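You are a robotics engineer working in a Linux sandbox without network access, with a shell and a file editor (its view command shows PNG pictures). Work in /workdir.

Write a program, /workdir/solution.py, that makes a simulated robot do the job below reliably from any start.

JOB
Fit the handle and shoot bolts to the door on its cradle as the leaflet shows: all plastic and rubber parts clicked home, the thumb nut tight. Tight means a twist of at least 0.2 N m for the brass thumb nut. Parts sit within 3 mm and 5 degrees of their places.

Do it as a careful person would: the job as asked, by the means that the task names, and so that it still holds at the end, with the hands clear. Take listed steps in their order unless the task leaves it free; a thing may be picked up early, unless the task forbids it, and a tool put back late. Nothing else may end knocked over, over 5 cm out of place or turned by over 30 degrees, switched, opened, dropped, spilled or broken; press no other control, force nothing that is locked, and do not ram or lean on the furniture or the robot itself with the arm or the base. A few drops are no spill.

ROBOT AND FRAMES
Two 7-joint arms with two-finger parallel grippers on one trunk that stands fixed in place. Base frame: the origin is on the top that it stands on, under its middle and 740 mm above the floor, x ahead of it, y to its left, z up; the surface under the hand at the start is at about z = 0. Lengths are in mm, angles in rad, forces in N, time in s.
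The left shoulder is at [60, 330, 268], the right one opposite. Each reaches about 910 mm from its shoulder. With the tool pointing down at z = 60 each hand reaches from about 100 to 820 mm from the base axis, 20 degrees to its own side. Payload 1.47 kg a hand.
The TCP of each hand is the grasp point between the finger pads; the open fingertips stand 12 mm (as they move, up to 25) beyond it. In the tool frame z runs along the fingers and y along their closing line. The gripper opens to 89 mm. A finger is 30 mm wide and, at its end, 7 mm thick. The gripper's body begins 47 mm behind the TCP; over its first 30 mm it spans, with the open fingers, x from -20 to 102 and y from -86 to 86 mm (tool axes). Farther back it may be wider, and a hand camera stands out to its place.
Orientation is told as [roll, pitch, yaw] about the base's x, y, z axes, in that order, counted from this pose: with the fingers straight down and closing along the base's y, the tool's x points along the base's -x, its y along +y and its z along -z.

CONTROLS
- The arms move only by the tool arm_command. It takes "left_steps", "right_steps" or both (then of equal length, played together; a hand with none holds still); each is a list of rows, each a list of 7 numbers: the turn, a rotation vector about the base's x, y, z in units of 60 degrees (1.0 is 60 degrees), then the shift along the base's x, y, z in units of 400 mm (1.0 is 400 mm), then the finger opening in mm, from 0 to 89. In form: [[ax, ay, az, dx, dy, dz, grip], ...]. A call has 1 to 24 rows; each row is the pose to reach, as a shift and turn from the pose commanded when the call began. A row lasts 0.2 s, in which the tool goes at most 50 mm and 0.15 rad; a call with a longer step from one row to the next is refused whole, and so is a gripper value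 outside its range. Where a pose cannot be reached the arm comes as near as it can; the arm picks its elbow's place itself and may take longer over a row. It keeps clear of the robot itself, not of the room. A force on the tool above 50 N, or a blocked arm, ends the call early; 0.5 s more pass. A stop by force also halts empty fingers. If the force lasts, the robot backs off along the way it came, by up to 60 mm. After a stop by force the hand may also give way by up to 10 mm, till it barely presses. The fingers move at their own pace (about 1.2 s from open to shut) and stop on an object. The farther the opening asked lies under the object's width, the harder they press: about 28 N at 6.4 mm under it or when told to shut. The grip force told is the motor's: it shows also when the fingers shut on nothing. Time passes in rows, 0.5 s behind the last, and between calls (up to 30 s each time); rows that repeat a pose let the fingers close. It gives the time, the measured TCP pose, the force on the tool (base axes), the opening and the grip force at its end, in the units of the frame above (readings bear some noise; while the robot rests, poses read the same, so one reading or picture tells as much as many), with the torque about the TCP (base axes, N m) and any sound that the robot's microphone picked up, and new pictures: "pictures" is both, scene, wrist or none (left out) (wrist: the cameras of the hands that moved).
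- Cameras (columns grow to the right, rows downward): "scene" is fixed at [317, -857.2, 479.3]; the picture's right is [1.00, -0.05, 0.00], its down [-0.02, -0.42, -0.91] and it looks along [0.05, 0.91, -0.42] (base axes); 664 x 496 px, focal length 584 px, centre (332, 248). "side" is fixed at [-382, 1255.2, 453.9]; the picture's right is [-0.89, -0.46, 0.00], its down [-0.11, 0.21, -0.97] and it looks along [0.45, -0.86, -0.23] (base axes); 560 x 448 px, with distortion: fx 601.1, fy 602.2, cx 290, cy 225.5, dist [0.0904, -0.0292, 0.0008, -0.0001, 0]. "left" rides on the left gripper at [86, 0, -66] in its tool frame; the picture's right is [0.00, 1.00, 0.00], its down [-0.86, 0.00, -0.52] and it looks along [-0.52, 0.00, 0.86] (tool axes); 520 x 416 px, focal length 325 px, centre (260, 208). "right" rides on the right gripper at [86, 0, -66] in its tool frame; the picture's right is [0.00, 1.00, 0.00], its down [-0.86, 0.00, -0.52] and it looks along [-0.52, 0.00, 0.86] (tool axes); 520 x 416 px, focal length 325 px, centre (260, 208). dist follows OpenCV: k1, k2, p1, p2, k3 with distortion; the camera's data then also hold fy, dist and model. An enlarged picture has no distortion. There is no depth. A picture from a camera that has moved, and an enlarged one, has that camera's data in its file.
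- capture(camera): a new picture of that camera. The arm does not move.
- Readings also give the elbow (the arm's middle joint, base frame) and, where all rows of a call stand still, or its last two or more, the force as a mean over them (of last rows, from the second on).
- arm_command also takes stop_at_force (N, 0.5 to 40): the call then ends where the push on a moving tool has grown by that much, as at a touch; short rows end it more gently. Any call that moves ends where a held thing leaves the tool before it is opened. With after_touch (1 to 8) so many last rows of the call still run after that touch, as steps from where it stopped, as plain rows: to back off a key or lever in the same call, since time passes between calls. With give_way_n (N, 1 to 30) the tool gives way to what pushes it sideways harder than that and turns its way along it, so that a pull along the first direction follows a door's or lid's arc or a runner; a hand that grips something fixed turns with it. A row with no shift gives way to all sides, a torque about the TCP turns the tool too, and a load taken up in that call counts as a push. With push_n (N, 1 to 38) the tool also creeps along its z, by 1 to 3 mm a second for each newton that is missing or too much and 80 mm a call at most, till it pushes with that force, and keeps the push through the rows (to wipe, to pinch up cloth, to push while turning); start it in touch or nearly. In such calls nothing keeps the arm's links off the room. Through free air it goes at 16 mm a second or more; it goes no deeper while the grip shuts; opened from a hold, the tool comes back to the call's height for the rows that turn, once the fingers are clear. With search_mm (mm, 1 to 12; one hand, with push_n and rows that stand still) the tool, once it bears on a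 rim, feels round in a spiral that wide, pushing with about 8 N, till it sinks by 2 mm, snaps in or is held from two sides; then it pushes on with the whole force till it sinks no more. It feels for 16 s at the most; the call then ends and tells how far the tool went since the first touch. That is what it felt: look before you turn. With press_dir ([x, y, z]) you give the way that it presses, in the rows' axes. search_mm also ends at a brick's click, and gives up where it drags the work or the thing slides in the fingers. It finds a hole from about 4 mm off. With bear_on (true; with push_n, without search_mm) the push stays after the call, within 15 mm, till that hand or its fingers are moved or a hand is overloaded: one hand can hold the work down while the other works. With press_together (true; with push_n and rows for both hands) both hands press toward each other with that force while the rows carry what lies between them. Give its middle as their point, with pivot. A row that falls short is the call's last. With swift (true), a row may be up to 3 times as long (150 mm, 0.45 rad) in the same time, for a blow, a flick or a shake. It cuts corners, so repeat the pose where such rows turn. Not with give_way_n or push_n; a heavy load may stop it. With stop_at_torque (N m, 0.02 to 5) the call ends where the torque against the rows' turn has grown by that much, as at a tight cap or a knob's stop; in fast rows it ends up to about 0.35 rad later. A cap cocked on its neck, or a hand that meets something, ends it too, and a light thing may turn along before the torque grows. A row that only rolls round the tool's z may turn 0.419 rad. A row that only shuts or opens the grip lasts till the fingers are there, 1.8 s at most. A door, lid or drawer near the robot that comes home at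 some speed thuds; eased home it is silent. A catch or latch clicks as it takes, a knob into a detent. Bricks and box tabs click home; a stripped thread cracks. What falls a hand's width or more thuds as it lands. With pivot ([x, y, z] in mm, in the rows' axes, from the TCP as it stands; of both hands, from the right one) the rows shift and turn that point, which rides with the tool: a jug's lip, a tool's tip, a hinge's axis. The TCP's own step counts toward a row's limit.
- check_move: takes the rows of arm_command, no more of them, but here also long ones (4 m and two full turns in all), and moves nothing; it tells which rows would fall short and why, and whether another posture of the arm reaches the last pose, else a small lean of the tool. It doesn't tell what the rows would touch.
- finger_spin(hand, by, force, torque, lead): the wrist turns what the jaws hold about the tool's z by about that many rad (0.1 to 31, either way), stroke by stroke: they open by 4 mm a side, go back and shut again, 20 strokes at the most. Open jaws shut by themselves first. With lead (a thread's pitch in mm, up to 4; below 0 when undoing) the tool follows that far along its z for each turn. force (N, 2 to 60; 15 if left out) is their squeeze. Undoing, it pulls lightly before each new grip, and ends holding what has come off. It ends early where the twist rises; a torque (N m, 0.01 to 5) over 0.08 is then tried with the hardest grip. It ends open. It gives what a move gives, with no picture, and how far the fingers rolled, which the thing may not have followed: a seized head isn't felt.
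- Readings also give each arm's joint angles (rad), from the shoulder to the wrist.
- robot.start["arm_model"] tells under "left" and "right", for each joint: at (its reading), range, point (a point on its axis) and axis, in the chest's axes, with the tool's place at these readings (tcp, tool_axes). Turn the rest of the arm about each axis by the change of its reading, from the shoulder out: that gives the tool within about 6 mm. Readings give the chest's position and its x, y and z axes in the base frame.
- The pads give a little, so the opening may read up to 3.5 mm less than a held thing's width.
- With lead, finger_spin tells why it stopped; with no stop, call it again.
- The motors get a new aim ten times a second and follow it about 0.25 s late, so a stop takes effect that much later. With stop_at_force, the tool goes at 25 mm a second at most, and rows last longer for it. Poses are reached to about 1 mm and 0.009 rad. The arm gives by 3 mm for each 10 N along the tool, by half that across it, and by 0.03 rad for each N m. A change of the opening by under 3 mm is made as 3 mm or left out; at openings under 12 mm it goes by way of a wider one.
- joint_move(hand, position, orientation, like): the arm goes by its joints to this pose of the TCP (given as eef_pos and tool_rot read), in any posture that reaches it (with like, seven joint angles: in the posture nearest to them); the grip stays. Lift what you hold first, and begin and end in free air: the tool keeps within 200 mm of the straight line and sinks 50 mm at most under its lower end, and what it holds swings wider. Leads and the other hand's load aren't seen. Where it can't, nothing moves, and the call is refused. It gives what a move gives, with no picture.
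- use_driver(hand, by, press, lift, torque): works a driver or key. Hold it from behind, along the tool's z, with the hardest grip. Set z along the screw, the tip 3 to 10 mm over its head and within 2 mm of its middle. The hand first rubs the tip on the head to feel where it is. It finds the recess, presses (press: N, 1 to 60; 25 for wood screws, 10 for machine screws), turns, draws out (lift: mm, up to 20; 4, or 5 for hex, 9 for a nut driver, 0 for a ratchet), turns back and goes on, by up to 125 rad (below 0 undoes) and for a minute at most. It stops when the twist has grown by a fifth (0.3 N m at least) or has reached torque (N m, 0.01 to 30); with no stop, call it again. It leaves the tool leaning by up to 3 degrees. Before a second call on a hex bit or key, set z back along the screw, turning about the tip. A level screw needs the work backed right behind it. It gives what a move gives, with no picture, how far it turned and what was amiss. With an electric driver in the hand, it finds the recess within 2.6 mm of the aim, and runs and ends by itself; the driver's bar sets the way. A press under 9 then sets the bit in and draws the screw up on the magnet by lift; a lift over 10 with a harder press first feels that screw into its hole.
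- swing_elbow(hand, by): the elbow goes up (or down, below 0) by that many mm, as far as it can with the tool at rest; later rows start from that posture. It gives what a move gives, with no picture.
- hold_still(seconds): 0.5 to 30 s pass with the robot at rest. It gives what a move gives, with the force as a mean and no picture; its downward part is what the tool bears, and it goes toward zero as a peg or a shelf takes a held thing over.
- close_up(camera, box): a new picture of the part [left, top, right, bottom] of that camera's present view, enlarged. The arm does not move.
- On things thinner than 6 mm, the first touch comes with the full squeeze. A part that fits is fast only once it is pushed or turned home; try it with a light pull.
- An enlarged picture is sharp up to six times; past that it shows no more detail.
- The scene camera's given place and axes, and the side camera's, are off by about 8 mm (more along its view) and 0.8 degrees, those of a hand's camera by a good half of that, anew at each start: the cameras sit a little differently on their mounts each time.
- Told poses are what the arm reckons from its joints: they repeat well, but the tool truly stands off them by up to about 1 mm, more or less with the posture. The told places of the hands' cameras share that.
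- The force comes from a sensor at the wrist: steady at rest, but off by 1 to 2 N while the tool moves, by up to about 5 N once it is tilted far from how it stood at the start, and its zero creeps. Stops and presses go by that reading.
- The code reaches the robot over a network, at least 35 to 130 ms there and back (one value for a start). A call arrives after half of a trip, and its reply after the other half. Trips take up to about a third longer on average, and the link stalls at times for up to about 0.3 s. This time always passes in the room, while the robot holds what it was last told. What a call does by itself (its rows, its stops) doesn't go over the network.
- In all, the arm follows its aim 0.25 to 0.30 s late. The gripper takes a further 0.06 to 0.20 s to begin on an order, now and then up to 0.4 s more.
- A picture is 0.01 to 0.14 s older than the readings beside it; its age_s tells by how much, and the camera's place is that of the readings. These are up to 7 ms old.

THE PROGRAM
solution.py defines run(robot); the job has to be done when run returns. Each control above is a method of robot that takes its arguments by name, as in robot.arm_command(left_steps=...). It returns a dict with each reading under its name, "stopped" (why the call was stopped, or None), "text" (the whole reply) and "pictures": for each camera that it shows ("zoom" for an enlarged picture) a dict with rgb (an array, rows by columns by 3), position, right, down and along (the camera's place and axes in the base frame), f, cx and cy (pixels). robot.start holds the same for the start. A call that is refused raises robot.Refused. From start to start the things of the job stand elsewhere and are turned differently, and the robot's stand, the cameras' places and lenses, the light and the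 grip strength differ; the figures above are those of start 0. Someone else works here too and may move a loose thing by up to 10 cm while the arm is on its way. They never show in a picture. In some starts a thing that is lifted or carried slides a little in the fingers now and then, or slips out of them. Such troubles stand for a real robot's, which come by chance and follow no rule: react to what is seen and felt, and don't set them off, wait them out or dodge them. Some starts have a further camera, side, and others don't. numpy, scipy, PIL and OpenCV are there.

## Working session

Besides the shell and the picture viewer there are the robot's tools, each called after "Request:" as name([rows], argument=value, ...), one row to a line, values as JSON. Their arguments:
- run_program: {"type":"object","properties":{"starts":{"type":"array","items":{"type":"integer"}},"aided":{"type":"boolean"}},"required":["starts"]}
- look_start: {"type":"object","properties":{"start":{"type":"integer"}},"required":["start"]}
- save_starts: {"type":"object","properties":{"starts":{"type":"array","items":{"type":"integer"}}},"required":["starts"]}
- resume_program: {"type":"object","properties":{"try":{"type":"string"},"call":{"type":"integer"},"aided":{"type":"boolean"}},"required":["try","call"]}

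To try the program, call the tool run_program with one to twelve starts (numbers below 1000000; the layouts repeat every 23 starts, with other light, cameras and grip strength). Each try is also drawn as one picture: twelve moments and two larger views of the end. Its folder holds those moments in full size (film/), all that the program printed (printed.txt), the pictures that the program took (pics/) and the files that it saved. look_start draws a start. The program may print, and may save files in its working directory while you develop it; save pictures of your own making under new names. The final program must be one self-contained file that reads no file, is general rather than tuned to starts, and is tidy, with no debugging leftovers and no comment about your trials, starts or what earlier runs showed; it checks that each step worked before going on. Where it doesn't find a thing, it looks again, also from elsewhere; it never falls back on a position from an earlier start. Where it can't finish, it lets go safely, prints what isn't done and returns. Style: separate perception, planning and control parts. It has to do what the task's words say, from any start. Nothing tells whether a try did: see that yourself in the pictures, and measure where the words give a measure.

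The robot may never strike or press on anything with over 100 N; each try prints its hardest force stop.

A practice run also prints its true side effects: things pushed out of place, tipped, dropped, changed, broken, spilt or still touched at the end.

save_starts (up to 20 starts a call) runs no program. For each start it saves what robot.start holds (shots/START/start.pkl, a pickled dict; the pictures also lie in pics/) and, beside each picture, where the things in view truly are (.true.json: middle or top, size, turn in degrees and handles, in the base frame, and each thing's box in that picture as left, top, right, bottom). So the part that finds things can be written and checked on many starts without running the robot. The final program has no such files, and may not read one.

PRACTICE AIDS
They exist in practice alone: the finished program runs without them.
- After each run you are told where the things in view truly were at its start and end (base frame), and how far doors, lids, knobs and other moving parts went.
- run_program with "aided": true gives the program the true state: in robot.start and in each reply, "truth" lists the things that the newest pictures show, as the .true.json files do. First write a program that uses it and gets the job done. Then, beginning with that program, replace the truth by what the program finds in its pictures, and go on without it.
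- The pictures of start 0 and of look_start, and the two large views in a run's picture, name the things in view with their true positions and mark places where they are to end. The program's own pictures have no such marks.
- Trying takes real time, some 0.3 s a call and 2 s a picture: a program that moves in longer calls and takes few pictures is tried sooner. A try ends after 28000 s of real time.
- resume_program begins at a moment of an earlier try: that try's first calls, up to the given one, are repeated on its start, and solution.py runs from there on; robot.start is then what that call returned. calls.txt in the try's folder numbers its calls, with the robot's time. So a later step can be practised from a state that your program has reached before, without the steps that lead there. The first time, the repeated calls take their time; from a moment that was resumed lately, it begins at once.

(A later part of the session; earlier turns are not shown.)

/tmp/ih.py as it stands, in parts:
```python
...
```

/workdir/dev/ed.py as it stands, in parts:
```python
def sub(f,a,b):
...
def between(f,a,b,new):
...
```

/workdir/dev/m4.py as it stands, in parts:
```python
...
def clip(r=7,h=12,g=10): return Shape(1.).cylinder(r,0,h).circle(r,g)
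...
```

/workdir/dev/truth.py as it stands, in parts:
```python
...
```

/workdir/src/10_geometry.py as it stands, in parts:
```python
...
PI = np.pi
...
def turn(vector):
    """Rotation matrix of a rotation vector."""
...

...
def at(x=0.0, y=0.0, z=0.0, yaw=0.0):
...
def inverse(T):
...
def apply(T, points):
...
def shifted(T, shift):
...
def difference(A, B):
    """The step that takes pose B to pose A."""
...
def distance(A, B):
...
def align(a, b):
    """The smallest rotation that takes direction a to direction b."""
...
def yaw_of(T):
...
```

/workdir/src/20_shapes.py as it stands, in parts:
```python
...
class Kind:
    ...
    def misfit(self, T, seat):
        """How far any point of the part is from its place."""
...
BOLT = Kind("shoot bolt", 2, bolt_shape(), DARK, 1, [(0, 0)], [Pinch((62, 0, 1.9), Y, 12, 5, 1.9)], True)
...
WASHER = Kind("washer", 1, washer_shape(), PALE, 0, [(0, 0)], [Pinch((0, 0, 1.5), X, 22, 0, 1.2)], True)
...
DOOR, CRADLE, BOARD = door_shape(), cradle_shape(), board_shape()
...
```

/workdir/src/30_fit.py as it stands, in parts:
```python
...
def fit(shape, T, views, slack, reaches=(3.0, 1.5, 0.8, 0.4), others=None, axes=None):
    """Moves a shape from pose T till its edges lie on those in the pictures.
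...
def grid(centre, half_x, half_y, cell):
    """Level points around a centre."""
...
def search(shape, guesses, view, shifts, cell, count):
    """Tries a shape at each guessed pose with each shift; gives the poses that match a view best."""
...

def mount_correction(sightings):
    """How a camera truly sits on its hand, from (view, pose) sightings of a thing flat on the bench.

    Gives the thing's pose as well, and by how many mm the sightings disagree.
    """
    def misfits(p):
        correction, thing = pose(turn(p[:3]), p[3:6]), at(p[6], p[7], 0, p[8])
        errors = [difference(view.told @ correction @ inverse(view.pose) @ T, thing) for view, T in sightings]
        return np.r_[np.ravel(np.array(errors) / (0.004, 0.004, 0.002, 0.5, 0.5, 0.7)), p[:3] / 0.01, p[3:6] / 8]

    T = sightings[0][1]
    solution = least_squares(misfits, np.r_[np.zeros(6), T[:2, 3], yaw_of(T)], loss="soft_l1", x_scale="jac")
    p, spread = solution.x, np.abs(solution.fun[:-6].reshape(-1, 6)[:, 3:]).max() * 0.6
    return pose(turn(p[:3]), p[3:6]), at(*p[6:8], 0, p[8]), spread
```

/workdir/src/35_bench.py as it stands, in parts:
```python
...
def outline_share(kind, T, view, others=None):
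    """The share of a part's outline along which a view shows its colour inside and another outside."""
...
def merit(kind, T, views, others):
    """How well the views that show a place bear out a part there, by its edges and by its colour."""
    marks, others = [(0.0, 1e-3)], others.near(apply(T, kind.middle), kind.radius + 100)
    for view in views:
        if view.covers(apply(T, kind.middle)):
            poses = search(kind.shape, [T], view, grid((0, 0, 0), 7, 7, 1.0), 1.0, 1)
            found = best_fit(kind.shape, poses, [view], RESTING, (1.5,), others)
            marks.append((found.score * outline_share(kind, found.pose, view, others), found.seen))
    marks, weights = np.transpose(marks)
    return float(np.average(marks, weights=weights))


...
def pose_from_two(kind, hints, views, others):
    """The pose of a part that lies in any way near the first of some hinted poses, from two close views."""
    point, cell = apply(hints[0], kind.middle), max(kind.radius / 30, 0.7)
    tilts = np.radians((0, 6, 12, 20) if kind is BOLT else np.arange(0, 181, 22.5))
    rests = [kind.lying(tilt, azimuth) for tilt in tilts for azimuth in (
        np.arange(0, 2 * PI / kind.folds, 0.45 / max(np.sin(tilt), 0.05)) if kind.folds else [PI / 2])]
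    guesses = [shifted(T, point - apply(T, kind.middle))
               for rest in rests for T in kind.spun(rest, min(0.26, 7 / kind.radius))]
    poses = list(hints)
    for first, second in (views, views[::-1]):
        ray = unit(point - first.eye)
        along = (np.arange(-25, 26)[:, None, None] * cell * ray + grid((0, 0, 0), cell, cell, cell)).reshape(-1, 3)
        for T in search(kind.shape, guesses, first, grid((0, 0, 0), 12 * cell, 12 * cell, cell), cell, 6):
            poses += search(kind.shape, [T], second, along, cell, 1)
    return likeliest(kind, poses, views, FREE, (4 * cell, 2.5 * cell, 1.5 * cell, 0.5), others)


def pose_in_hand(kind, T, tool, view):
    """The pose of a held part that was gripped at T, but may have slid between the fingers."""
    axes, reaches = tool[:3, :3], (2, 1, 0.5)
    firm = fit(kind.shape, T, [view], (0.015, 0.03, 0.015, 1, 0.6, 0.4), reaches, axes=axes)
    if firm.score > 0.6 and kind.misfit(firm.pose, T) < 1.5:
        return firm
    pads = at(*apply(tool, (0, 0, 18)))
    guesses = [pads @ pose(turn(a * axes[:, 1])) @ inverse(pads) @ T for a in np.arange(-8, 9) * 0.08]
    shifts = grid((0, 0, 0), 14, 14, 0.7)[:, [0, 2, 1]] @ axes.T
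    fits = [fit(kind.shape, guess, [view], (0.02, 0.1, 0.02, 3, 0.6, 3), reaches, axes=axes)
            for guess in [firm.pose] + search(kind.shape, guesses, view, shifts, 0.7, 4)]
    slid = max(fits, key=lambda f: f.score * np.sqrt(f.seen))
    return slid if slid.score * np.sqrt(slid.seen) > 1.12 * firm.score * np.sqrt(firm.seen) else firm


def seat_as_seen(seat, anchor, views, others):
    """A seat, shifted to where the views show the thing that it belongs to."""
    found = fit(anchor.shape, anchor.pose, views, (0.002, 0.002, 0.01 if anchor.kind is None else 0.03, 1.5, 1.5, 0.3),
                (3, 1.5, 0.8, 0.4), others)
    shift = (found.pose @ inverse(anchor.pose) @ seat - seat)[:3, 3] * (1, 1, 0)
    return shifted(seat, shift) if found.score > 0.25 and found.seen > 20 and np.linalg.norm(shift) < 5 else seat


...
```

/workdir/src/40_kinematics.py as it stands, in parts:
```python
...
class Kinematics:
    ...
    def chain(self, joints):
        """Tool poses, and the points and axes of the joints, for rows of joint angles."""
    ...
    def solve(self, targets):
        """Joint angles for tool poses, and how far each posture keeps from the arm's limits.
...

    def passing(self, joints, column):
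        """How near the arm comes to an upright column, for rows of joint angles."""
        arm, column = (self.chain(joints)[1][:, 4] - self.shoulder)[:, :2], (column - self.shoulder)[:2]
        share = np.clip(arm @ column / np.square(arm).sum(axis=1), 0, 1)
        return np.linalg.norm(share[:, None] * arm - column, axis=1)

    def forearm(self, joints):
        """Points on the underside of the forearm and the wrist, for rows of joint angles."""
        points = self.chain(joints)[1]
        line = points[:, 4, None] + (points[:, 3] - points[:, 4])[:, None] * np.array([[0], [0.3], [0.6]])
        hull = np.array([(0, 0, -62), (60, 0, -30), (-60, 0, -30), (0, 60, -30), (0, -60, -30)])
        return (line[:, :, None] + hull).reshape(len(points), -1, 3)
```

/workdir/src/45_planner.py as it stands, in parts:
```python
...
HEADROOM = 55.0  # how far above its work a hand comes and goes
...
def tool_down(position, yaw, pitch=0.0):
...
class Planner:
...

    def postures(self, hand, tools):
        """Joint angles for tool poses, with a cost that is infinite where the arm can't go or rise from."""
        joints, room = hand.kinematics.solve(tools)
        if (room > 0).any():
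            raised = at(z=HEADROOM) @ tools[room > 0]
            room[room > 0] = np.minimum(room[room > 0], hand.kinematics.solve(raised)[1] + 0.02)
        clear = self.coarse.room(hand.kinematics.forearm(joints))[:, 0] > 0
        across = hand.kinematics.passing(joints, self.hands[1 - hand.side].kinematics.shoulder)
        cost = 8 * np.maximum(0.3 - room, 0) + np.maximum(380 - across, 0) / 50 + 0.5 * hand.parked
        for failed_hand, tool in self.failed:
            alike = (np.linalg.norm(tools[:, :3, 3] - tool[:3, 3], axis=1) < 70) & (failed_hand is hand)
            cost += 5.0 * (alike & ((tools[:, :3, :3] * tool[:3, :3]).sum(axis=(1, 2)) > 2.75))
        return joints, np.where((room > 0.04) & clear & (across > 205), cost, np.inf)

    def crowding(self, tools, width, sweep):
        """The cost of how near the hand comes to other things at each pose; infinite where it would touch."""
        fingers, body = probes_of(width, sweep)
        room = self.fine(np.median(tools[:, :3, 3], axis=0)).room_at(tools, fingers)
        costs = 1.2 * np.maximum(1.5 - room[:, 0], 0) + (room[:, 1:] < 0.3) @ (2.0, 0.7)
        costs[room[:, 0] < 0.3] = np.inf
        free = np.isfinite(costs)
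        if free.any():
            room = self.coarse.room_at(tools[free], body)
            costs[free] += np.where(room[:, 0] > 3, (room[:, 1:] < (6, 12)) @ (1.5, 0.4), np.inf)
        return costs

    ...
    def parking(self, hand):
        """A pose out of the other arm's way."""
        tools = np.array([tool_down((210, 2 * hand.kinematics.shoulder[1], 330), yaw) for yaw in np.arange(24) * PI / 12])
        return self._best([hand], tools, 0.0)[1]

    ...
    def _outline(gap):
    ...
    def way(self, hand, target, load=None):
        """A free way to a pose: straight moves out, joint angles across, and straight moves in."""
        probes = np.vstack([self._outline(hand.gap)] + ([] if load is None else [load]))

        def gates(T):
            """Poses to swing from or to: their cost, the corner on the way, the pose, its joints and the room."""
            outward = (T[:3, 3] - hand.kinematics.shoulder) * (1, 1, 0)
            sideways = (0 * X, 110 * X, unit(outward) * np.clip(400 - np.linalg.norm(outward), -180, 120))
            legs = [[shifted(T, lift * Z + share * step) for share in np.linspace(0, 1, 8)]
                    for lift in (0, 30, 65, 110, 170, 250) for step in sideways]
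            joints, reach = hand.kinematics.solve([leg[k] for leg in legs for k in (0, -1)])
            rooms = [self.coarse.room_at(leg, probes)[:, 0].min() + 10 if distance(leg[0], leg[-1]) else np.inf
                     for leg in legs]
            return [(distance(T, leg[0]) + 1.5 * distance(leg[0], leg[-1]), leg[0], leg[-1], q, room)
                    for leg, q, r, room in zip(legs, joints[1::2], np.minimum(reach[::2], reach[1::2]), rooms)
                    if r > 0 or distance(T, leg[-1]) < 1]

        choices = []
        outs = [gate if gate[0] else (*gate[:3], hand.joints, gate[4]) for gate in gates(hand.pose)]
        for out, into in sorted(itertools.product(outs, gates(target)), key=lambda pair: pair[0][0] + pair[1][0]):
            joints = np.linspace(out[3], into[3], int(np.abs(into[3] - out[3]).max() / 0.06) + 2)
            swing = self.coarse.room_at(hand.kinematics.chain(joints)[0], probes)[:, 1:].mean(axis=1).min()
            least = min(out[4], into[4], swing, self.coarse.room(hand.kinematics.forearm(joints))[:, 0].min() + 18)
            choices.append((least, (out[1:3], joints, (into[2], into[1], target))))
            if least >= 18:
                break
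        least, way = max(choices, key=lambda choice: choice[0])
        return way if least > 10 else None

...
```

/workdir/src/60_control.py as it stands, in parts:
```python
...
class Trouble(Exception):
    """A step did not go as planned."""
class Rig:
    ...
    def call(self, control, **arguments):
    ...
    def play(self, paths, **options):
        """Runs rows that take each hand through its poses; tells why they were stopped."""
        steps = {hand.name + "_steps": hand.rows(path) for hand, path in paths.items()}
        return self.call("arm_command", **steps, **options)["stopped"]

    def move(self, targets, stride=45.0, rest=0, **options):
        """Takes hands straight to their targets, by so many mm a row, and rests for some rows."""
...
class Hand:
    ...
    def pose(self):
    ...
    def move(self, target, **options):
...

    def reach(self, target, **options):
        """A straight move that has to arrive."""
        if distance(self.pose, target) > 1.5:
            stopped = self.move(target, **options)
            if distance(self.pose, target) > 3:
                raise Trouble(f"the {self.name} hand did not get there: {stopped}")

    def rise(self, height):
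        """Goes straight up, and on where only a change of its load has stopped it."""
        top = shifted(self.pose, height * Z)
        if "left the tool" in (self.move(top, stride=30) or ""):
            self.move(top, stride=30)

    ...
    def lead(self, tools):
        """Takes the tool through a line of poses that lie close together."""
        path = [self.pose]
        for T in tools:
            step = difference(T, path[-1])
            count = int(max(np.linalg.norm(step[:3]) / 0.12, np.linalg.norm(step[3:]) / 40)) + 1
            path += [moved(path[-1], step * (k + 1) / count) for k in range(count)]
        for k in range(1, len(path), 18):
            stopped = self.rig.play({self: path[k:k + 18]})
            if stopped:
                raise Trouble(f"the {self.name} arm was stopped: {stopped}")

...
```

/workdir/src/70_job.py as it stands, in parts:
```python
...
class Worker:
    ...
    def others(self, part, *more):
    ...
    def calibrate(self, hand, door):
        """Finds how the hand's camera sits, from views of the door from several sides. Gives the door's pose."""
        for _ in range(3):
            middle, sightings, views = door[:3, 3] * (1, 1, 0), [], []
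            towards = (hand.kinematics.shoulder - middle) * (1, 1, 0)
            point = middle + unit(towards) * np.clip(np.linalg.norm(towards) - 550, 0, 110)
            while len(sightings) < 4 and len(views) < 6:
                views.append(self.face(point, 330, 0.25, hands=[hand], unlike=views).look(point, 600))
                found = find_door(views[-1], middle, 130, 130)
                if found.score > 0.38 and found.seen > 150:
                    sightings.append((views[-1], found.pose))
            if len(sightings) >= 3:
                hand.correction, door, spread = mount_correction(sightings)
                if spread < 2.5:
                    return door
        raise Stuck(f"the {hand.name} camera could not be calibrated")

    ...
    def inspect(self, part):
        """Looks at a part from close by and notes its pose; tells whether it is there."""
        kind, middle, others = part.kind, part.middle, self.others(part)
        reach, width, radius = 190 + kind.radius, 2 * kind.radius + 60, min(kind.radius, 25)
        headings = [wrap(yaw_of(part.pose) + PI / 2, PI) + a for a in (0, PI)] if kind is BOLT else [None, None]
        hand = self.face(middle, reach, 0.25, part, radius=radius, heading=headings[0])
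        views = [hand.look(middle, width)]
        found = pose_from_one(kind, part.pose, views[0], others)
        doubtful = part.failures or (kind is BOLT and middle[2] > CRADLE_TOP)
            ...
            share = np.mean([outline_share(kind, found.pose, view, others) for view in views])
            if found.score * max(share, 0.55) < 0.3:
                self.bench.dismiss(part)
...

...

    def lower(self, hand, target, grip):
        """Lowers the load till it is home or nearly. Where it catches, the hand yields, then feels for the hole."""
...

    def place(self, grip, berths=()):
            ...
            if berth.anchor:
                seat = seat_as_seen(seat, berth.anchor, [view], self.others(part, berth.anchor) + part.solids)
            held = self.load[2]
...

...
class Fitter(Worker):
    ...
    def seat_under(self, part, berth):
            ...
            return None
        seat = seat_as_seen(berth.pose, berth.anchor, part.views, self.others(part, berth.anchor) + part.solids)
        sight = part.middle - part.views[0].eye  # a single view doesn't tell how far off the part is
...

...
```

View /tmp/a.png

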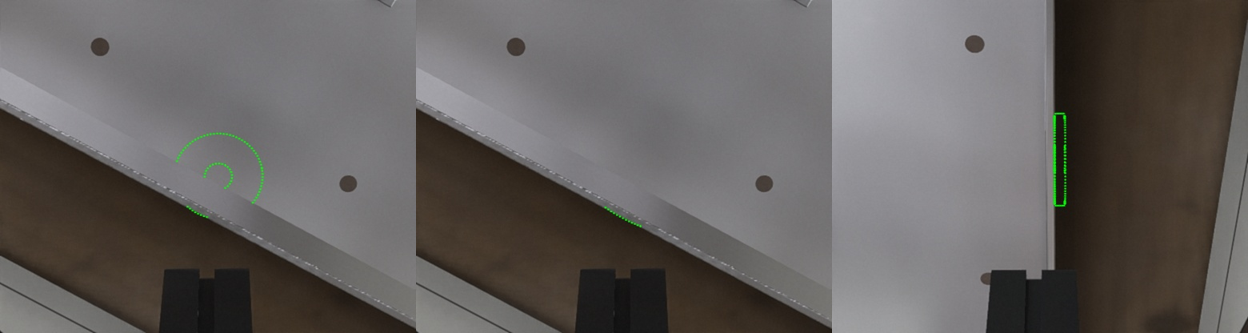

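```bash
cd /workdir/dev && cat ed.py && cat > /tmp/e1.py <<'E'
from ed import *
# --- calibration by consensus
between('30_fit.py','def mount_correction(sightings):',None,'''def mount_from(sightings):
    """How a camera truly sits on its hand, from (view, pose) sightings of a thing flat on the bench.

    Gives the thing's pose as well, and by how many mm the sightings disagree.
    """
    def misfits(p):
        correction, thing = pose(turn(p[:3]), p[3:6]), at(p[6], p[7], 0, p[8])
        errors = [difference(view.told @ correction @ inverse(view.pose) @ T, thing) for view, T in sightings]
        return np.r_[np.ravel(np.array(errors) / (0.004, 0.004, 0.002, 0.5, 0.5, 0.7)), p[:3] / 0.01, p[3:6] / 8]

    T = sightings[0][1]
    solution = least_squares(misfits, np.r_[np.zeros(6), T[:2, 3], yaw_of(T)], loss="soft_l1", x_scale="jac")
    p, spread = solution.x, np.abs(solution.fun[:-6].reshape(-1, 6)[:, 3:]).max() * 0.6
    return pose(turn(p[:3]), p[3:6]), at(*p[6:8], 0, p[8]), spread


def mount_correction(sightings):
    """The same from sightings of the door, which is fitted anew in each view from where they all put it."""
    views = [view for view, _ in sightings]
    for reaches in ((3, 1.5, 0.8), *[(2, 1, 0.6)] * 3):
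        correction, door, _ = mount_from(sightings)
        for view in views:
            view.pose = view.told @ correction
        fits = [fit(DOOR, door, [view], (0.006, 0.006, 0.006, 1.5, 1.5, 1.5), reaches) for view in views]
        sightings = [(view, found.pose) for view, found in zip(views, fits)]
    correction, door, spread = mount_from(sightings)
    return correction, door, spread if sorted(found.score for found in fits)[-3] > 0.42 else np.inf


''')
sub('70_job.py','if spread < 2.5:','if spread < 1.6:')
# --- in hand
between('35_bench.py','def pose_in_hand(','def seat_as_seen(','''def pose_in_hand(kind, T, tool, view):
    """The pose of a held part that was gripped at T, but may have slid between the fingers."""
    axes, reaches, pads = tool[:3, :3], (2.5, 1.2, 0.5), at(*apply(tool, (0, 0, 18)))

    def weight(found):
        slide = distance(found.pose @ inverse(T) @ pads, pads)
        share = outline_share(kind, found.pose, view)
        return found.score * np.sqrt(found.seen) * (0.6 + share) / (1 + (slide / 25) ** 2)

    firm = fit(kind.shape, T, [view], (0.015, 0.03, 0.015, 1, 1, 0.4), reaches, axes=axes)
    if firm.score > 0.6 and kind.misfit(firm.pose, T) < 1.5:
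        return firm
    guesses = [pads @ pose(turn(a * axes[:, 1])) @ inverse(pads) @ shifted(T, aside * axes[:, 1])
               for a in np.arange(-8, 9) * 0.08 for aside in (-1.2, 0, 1.2)]
    shifts = grid((0, 0, 0), 14, 14, 0.7)[:, [0, 2, 1]] @ axes.T
    slid = max((fit(kind.shape, guess, [view], (0.02, 0.1, 0.02, 3, 1, 3), reaches, axes=axes)
                for guess in [firm.pose] + search(kind.shape, guesses, view, shifts, 0.7, 5)), key=weight)
    return slid if weight(slid) > 1.12 * weight(firm) else firm


''')
sub('35_bench.py','''            marks.append((found.score * outline_share(kind, found.pose, view, others), found.seen))''',
'''            share = outline_share(kind, found.pose, view, others)
            marks.append((found.score * share * min(found.seen / 70, 1), found.seen))''')
sub('35_bench.py','''    tilts = np.radians((0, 6, 12, 20) if kind is BOLT else np.arange(0, 181, 22.5))''',
'''    tilts = np.radians({BOLT: (0, 6, 12, 20), WASHER: (0, 15, 30, 45)}.get(kind, np.arange(0, 181, 22.5)))''')
sub('70_job.py','if found.score * max(share, 0.55) < 0.3:','if found.score * max(share, 0.55) < 0.3 or share < 0.22 or found.seen < 70:')
# --- bolt aim
sub('70_job.py','''    def lower(self, hand, target, grip):''','''    def seat_in_sight(self, part, seat, anchor, views):
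        """A part's seat as some views show it. A shoot bolt's tip is aimed at its notch in the door's wall."""
        seen = seat_as_seen(seat, anchor, views, self.others(part, anchor) + part.solids)
        if part.kind is not BOLT:
            return seen
        door = self.bench.door
        notch = seat_as_seen(seat @ at(180), door, views, self.others(part, door) + part.solids)
        return pose(align(seen[:3, 0], (notch - seen)[:3, 3]) @ seen[:3, :3], seen[:3, 3])

    def lower(self, hand, target, grip):''')
sub('70_job.py','''                seat = seat_as_seen(seat, berth.anchor, [view], self.others(part, berth.anchor) + part.solids)''',
'''                seat = self.seat_in_sight(part, seat, berth.anchor, [view])''')
sub('70_job.py','''        seat = seat_as_seen(berth.pose, berth.anchor, part.views, self.others(part, berth.anchor) + part.solids)''',
'''        seat = self.seat_in_sight(part, berth.pose, berth.anchor, part.views)''')
# --- self collision
between('40_kinematics.py','    def passing(','    def forearm(','''    def spare(self, joints):
        """How much room the arm leaves to the rest of the robot, for rows of joint angles."""
        tools, points, _ = self.chain(joints)
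        limbs = [(points[:, 4] + share * (points[:, 3] - points[:, 4]), 78) for share in (0.2, 0.4, 0.6)]
        limbs += [(points[:, 4], 70), (points[:, 6], 62)]
        limbs += [(tools[:, :3, :3] @ np.array(point, float) + tools[:, :3, 3], radius)
                  for point, radius in (((0, 0, -110), 50), ((0, 0, -20), 70), ((93, 0, -83), 30))]
        x, y, z = self.shoulder
        posts = [(x, -y, z, z + 200, 121), (x, -y, 0, z, 45), (x, y, 0, 200, 58), (0, 0, 0, 70, 20), (-60, 0, 0, 600, 36)]
        return np.min([np.linalg.norm(limb - np.clip(limb, (x, y, low), (x, y, high)), axis=1) - radius - girth
                       for limb, radius in limbs for x, y, low, high, girth in posts], axis=0)

''')
between('45_planner.py','    def postures(','    def crowding(','''    def postures(self, hand, tools):
        """Joint angles for tool poses, with a cost that is infinite where the arm can't go or rise from."""
        joints, room = hand.kinematics.solve(tools)
        spare, rows = hand.kinematics.spare(joints), room > 0
        if rows.any():
            raised, room_above = hand.kinematics.solve(at(z=HEADROOM) @ tools[rows])
            room[rows] = np.minimum(room[rows], room_above + 0.02)
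            spare[rows] = np.minimum(spare[rows], hand.kinematics.spare(raised))
        clear = self.coarse.room(hand.kinematics.forearm(joints))[:, 0] > 0
        cost = 8 * np.maximum(0.3 - room, 0) + np.maximum(70 - spare, 0) ** 2 / 1000 + 0.5 * hand.parked
        for failed_hand, tool in self.failed:
            alike = (np.linalg.norm(tools[:, :3, 3] - tool[:3, 3], axis=1) < 70) & (failed_hand is hand)
            cost += 5.0 * (alike & ((tools[:, :3, :3] * tool[:3, :3]).sum(axis=(1, 2)) > 2.75))
        return joints, np.where((room > 0.04) & clear & (spare > 0), cost, np.inf)

''')
sub('45_planner.py','''        tools = np.array([tool_down((210, 2 * hand.kinematics.shoulder[1], 330), yaw) for yaw in np.arange(24) * PI / 12])
''','''        place = (170, 2.5 * hand.kinematics.shoulder[1], 330)
        tools = np.array([tool_down(place, yaw) for yaw in np.arange(24) * PI / 12])
''')
sub('45_planner.py','''            joints, reach = hand.kinematics.solve([leg[k] for leg in legs for k in (0, -1)])
''','''            joints, reach = hand.kinematics.solve([leg[k] for leg in legs for k in (0, -1)])
            reach[hand.kinematics.spare(joints) < tight] = -1
''')
sub('45_planner.py','''        probes = np.vstack([self._outline(hand.gap)] + ([] if load is None else [load]))
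''','''        probes = np.vstack([self._outline(hand.gap)] + ([] if load is None else [load]))
        tight = min(hand.kinematics.spare(hand.joints)[0] - 3, -3)
''')
sub('45_planner.py','''            least = min(out[4], into[4], swing, self.coarse.room(hand.kinematics.forearm(joints))[:, 0].min() + 18)
''','''            least = min(out[4], into[4], swing, self.coarse.room(hand.kinematics.forearm(joints))[:, 0].min() + 18,
                        hand.kinematics.spare(joints).min() - tight + 15)
''')
# --- backing out
sub('60_control.py','''        return self.call("arm_command", **steps, **options)["stopped"]''','''        reply = self.call("arm_command", **steps, **options)
        return reply["stopped"] or next((why for what, why in reply.items() if "out of reach" in what), None)''')
between('60_control.py','    def reach(','    def rise(','''    def reach(self, target, **options):
        """A straight move that has to arrive, or else is taken back."""
        start = self.pose
        if distance(start, target) > 1.5:
            stopped = self.move(target, **options)
            if distance(self.pose, target) > 3:
                self.move(start, stride=30)
                raise Trouble(f"the {self.name} hand did not get there: {stopped}")

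''')
sub('60_control.py','''            stopped = self.rig.play({self: path[k:k + 18]})
            if stopped:
''','''            rows = path[k:k + 18]
            stopped = self.rig.play({self: rows})
            if distance(self.pose, rows[-1]) > 5:
                reached = int(np.argmin([distance(self.pose, T) for T in path]))
                for T in path[max(reached - 4, 0):max(reached, 1)][::-1]:
                    self.move(T)
''')
E
PYTHONPATH=. python /tmp/e1.py && grep -n "passing" ../src/*.py *.py; python /tmp/ih.py
```

```text
def sub(f,a,b):
    import glob
    f=glob.glob('/workdir/src/%s*'%f)[0] if f[0].isdigit() else '/workdir/'+f
    s=open(f).read(); assert s.count(a)==1,(f,a[:80],s.count(a)); open(f,'w').write(s.replace(a,b))
def between(f,a,b,new):
    import glob
    f=glob.glob('/workdir/src/%s*'%f)[0]
    s=open(f).read(); assert s.count(a)==1,(f,a,s.count(a)); i=s.index(a); j=s.index(b,i) if b else len(s); open(f,'w').write(s[:i]+new+s[j:])
cm.py:22:            print(b[1:3],'%.1f %.2f'%b[3:5],np.round(ds).astype(int),'pass %.0f'%KL.passing(q,KR.shoulder)[0],'wz %.0f'%P[4,2],'room %.1f'%room[0])
21_0 90 handle | firm s0.41 n292 sh0.62 d[-0.9, -0.2, 0.1] a1 | now s0.64 n294 sh0.68 d[-0.8, -1.2, -0.4] a-1
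21_0 212 t bolt | firm s0.61 n142 sh0.93 d[-0.4, -0.7, 2.2] a1 | now s0.75 n144 sh0.97 d[-1.8, -0.8, 4.3] a1
21_0 236 t bolt | firm s0.74 n135 sh0.97 d[0.3, -0.2, 1.6] a1 | now s0.76 n135 sh0.96 d[0.3, -0.3, 1.7] a1
21_0 240 t bolt | firm s0.75 n135 sh0.95 d[0.1, -0.0, 1.1] a1 | now s0.75 n135 sh0.95 d[0.1, -0.0, 1.0] a1
21_0 260 t bolt | firm s0.65 n144 sh0.97 d[-0.0, -0.7, 1.8] a1 | now s0.78 n146 sh0.98 d[0.3, -0.8, 3.6] a1
21_0 284 t bolt | firm s0.68 n139 sh0.96 d[0.2, -0.1, 2.7] a2 | now s0.80 n141 sh0.98 d[0.1, -0.1, 4.8] a1
21_0 493  guide | firm s0.41 n139 sh0.71 d[-1.5, -0.1, -0.3] a1 | now s0.76 n164 sh1.00 d[-4.4, -0.5, 1.7] a1
21_0 582  guide | firm s0.38 n205 sh0.45 d[-1.1, -0.1, -0.2] a1 | now s0.75 n200 sh1.00 d[-1.4, -0.1, -1.4] a-2
21_0 678 washer | firm s0.38 n149 sh0.97 d[-0.3, 0.6, -0.0] a0 | now s0.75 n135 sh0.97 d[-0.2, 1.4, 0.0] a1
21_0 804 buffer | firm s0.49 n188 sh0.96 d[-0.6, 0.8, -0.1] a-0 | now s0.59 n183 sh1.00 d[-1.5, 1.3, 0.6] a-0
21_4 283 t bolt | firm s0.59 n88 sh0.79 d[-0.1, 0.4, -0.3] a-0 | now s0.73 n85 sh0.90 d[-1.1, 0.4, -2.1] a-1
25_0 221 t bolt | firm s0.60 n132 sh0.95 d[-0.5, 0.2, 2.2] a1 | now s0.73 n132 sh1.00 d[-2.3, 0.2, 4.0] a0
25_0 248 t bolt | firm s0.66 n132 sh0.98 d[0.1, 0.1, 2.4] a1 | now s0.67 n132 sh0.99 d[0.1, 0.1, 2.4] a1
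25_0 314 t bolt | firm s0.55 n140 sh0.82 d[0.0, -0.1, 2.3] a1 | now s0.63 n142 sh0.85 d[-0.4, -0.2, 4.4] a1
25_0 342 t bolt | firm s0.56 n134 sh0.90 d[-0.5, -0.4, 2.0] a1 | now s0.69 n148 sh0.96 d[-1.9, -0.5, 3.7] a1
25_0 390 clip | firm s0.35 n74 sh0.72 d[-0.2, 0.5, -0.1] a-0 | now s0.77 n102 sh0.94 d[-0.2, 1.7, 0.1] a-0
25_0 417 clip | firm s0.45 n73 sh0.94 d[-0.6, 0.4, -0.1] a-0 | now s0.69 n101 sh0.82 d[-0.8, 1.3, -0.1] a0
25_0 500  guide | firm s0.57 n190 sh0.65 d[-0.6, -0.0, -0.1] a2 | now s0.81 n197 sh0.99 d[-0.8, 1.9, -0.0] a2
25_0 534  guide | firm s0.53 n130 sh0.97 d[-0.8, -0.1, -0.1] a1 | now s0.79 n158 sh1.00 d[-3.5, -0.4, 2.5] a1
25_0 590  guide | firm s0.32 n239 sh0.59 d[0.5, 0.1, 0.1] a0 | now s0.60 n253 sh0.89 d[0.4, 1.5, 0.2] a0
25_0 594  guide | firm s0.40 n192 sh0.55 d[-0.9, 0.1, -0.1] a-0 | now s0.40 n192 sh0.56 d[-0.9, 0.2, -0.1] a-0
25_0 617  guide | firm s0.35 n232 sh0.57 d[0.9, -0.0, 0.2] a0 | now s0.65 n253 sh0.86 d[0.8, 1.6, 0.2] a0
25_0 620  guide | firm s0.32 n276 sh0.68 d[-0.1, 0.0, -0.0] a-0 | now s0.60 n253 sh0.99 d[14.4, 1.2, -11.8] a7
25_0 783 washer | firm s0.53 n145 sh0.76 d[-0.3, -0.5, -0.0] a0 | now s0.62 n142 sh0.78 d[-0.4, -0.8, 0.0] a1
25_0 870 buffer | firm s0.46 n172 sh1.00 d[-0.2, 0.7, -0.1] a0 | now s0.57 n160 sh0.99 d[-1.0, 1.7, 0.5] a1
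25_0 914 buffer | firm s0.52 n168 sh0.98 d[0.4, 0.9, 0.0] a0 | now s0.59 n165 sh0.98 d[0.4, 1.1, 0.0] a0
```

```bash
cd /workdir/dev && grep -c "out of reach" ../runs/02[015]_*/out.txt; cat sim.py; (timeout 560 python sim.py 25 1 2 6 7 10 > /tmp/s1.txt 2>&1 &) ; timeout 560 python sim.py 25 12 13 15 16 17 > /tmp/s2.txt 2>&1; cat /tmp/s1.txt /tmp/s2.txt | cut -c1-220
```

```text
../runs/020_start0/out.txt:27
../runs/020_start1/out.txt:18
../runs/021_start0/out.txt:0
../runs/021_start4/out.txt:2
../runs/025_start0/out.txt:5
../runs/025_start4/out.txt:6
"""planner on the true layouts"""
import time
from lib import *
from truth import things
NAMES={'handle':HANDLE,'crank':CRANK,'shoot bolt':BOLT,'washer':WASHER,'bush':BUSH,'clip':CLIP,'buffer':BUFFER,'guide':GUIDE,'nut':NUT}
def true_pose(t):
    k=next(v for n,v in NAMES.items() if n in t['name']); yaw,tilt=np.radians([t['yaw'],t['tilt']])
    if 5<t['tilt']<175: R=turn((yaw+PI/2)*Z)@turn(tilt*X)
    else: R=turn((yaw+(0 if k in(HANDLE,BOLT) else PI/2))*Z)@turn(tilt*X)
    T=pose(R,np.array(t['centre'])-R@k.middle)
    low=apply(T,k.shape.solids.corners)[:,2].min(); g=min((0,12,14,17,21.5),key=lambda z:abs(z-low))
    return k,shifted(T,(g-low)*Z) if abs(g-low)<1.6 else T
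def mkbench(s):
    T=things(s); b=Bench(); g=lambda n:[t for t in T if n in t['name']]
    d=g('panel')[0]; w=g('washer')[0]['centre']; cy=round((w[1]+255-25)/50)*50+25
    b.door=b.add(DOOR,at(d['centre'][0]-4,d['centre'][1],0,np.radians(d['yaw']+90))); b.cradle=b.add(CRADLE,at(274.5,cy))
    b.board=b.add(BOARD,at(w[0]-90,w[1]-54)); bs=g('shoot bolt'); m=np.mean([t['centre'] for t in bs],axis=0)
    b.add(RACK,at(m[0],m[1],0,np.radians(bs[0]['yaw'])))
    b.foreign=robot_room()+next_bench_room().placed(at(y=cy))+LEAFLET.solids.placed(at(551,cy-55))+other_kit_room().placed(at(314,cy+550))+LEAFLET.solids.placed(at(530,cy+800))
    for t in T:
        if 'panel' not in t['name']: k,P=true_pose(t); b.add(k.shape,P,k,1.0)
    class R: start=pickle.load(open('/workdir/shots/%d/start.pkl'%s,'rb'))
    return b,R
def seats(b,k):
    D=b.cradle.pose@at(z=52)
    return {HANDLE:[(D@at(-15,0,-40,-PI/2),.5)],BUSH:[(D@at(-15,0,6),2.5)],CRANK:[(D@at(-15,0,14),.5)],BOLT:[(D@at(-15-20*s,0,18.2,s*PI/2),4) for s in(1,-1)],CLIP:[(D@at(-15+20*s,0,22),2.5) for s in(1,-1)],
     GUIDE:[(D@at(x,y,18.2),2.5) for x,y in GUIDE_BOSSES],WASHER:[(D@at(-15,0,30),1)],NUT:[(D@at(-15,0,33),6.5)],BUFFER:[(D@at(x,y,12),2.5) for x,y in BUFFER_BOSSES]}[k]
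def desc(g): return '%s%.0f° w%.0f/%.0f r%.1f'%(g.hand.name[0],np.degrees(angle(g.tool[:3,2],-Z)),g.width,g.opening,g.room)
def teleport(rig,hand,T):
    rig.readings=dict(rig.readings); n=hand.name
    rig.readings[n+'_eef_pos']=T[:3,3]; rig.readings[n+'_tool_rot']=Rotation.from_matrix(T[:3,:3]@TOOL_DOWN).as_euler('xyz'); rig.readings[n+'_joint angles']=hand.kinematics.solve(T)[0][0]; rig.readings[n+'_finger_gap']=30.
def ways(rig,P,a,z):
    teleport(rig,a.hand,P.parking(a.hand)); out=''
    for g in (a,z):
        T=shifted(g.tool,55*Z); out+='' if P.way(g.hand,T) else ' NOWAY'; teleport(rig,g.hand,T)
    return out
def move(b,rig,p,goals,limit):
    k=p.kind; lines=[]; worst=0
    for hop in range(6):
        t=time.time(); P=Planner(b,rig.hands,[p]); c,a,z=P.journey(p,goals)
        if a is None:
            t=time.time(); sh=P.shove(p); print('  NO PLAN',k.name,p.middle.round(),np.degrees(angle(p.pose[:3,2],Z)).round(),'shove',sh and (sh[0].name,sh[1][:3,3].round(),round(np.degrees(angle(sh[1][:3,2],-Z))),sh[2].round()),'%.1fs'%(time.time()-t))
            if not sh: return False
            p.pose=shifted(p.pose,sh[2]); continue
        hold=inverse(a.part)@a.tool; w=ways(rig,P,a,z); done=goals is None or any(z.berth is g for g in goals); worst=max(worst,c+100*bool(w))
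        lines.append('%s c%.1f %s>%s %s tip%s%s'%(p.middle.round().astype(int).tolist(),c,desc(a),desc(z),'goal' if done else '',apply(hold,fingertip(a.width)*Z).round(1).tolist(),w)); p.pose=z.berth.pose
        if done: break
    if worst>limit: print('  ',k.name,' | '.join(lines))
    return True
if __name__=='__main__':
 limit=float(sys.argv[1])
 for s in map(int,sys.argv[2:]):
  b,R=mkbench(s); rig=Rig(R); print('START',s)
  for p in b.loose():
    if np.all(np.abs(apply(inverse(b.cradle.pose),p.middle)[:2])<(76,196)): move(b,rig,p,None,limit/2)
  for k in(HANDLE,BUSH,CRANK,BOLT,CLIP,GUIDE,WASHER,NUT,BUFFER):
    if k is BUSH:
        g=Planner(b,rig.hands,[b.door]).door_grips(b.door.pose,b.cradle.pose@at(z=52))
        if g is None or limit<1: print('   door',g and [(x[:3,3].round().tolist(),round(np.degrees(angle(x[:3,2],-Z)))) for x in g.values()])
        b.door.pose=b.cradle.pose@at(z=52)
    for (T,rel),p in zip(seats(b,k),b.loose([k])):
        move(b,rig,p,[Berth(T,rel,10,b.door)],limit*(1 if k in(GUIDE,BUFFER) else .4))
        p.pose=T; p.loose=False
START 12
  NO PLAN bolt guide [154. 114.   7.] 90.0 shove ('left', array([163.,  82.,  30.]), 20, array([-15.,  26.,   0.])) 2.1s
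  NO PLAN bolt guide [139. 140.   7.] 90.0 shove None 0.2s
  NO PLAN buffer [121. -20.   8.] 90.0 shove ('left', array([114., -49.,  30.]), 20, array([5., 9., 0.])) 2.6s
START 13
  NO PLAN clip [ 156. -236.    7.] 90.0 shove ('right', array([ 162., -208.,   30.]), 40, array([-7., -7.,  0.])) 0.7s
  NO PLAN clip [ 149. -243.    7.] 90.0 shove None 0.1s
  NO PLAN bolt guide [ 597. -409.    7.] 90.0 shove None 0.2s
START 15
  NO PLAN clip [ 603. -114.    6.] 0.0 shove None 0.1s
  NO PLAN bolt guide [85. -2.  7.] 90.0 shove None 0.1s
START 16
   bush [252, -599, 10] c12.2 r9° w26/33 r3.2>r35° w26/35 r1.4 goal tip[-0.0, 5.5, 6.6]
START 17
  NO PLAN clip [ 293. -101.    6.] 0.0 shove None 2.7s
```

```bash
cd /workdir && wc -l src/*.py && ls dev runs | head -100
```

```text
   267 src/10_geometry.py
   289 src/20_shapes.py
   223 src/30_fit.py
   307 src/35_bench.py
    78 src/40_kinematics.py
   407 src/45_planner.py
   189 src/60_control.py
   668 src/70_job.py
  2428 total
dev:
build.py
cases
cases.py
cat.py
cm.py
corr0.pkl
dump.py
e1.py
e2.py
e3.py
ed.py
lib.py
m1.py
m2.py
m3.py
m4.py
m5.py
p1.py
p2.py
p3.py
p4.py
p5.py
p6.py
phys.py
record.py
refused.py
s1.py
sheet.py
show.py
sim.py
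t1.py
t2.py
t3.py
t4.py
t5.py
t6.py
t7.py
t8.py
t9.py
trace.py
truth.py
v.py
why.py
xlib.py

runs:
002_start1
003_start0
004_start0
005_start0
006_start0
007_start0
008_start0
009_start0
010_start0
011_start0
012_start0
013_start0
014_start0
015_start0
016_start0
017_start0
018_start0
019_start1
019_start16
019_start6
019_start7
020_start0
020_start1
021_start0
021_start4
022_start0
023_start0
024_start0
025_start0
025_start4
026_start0
```

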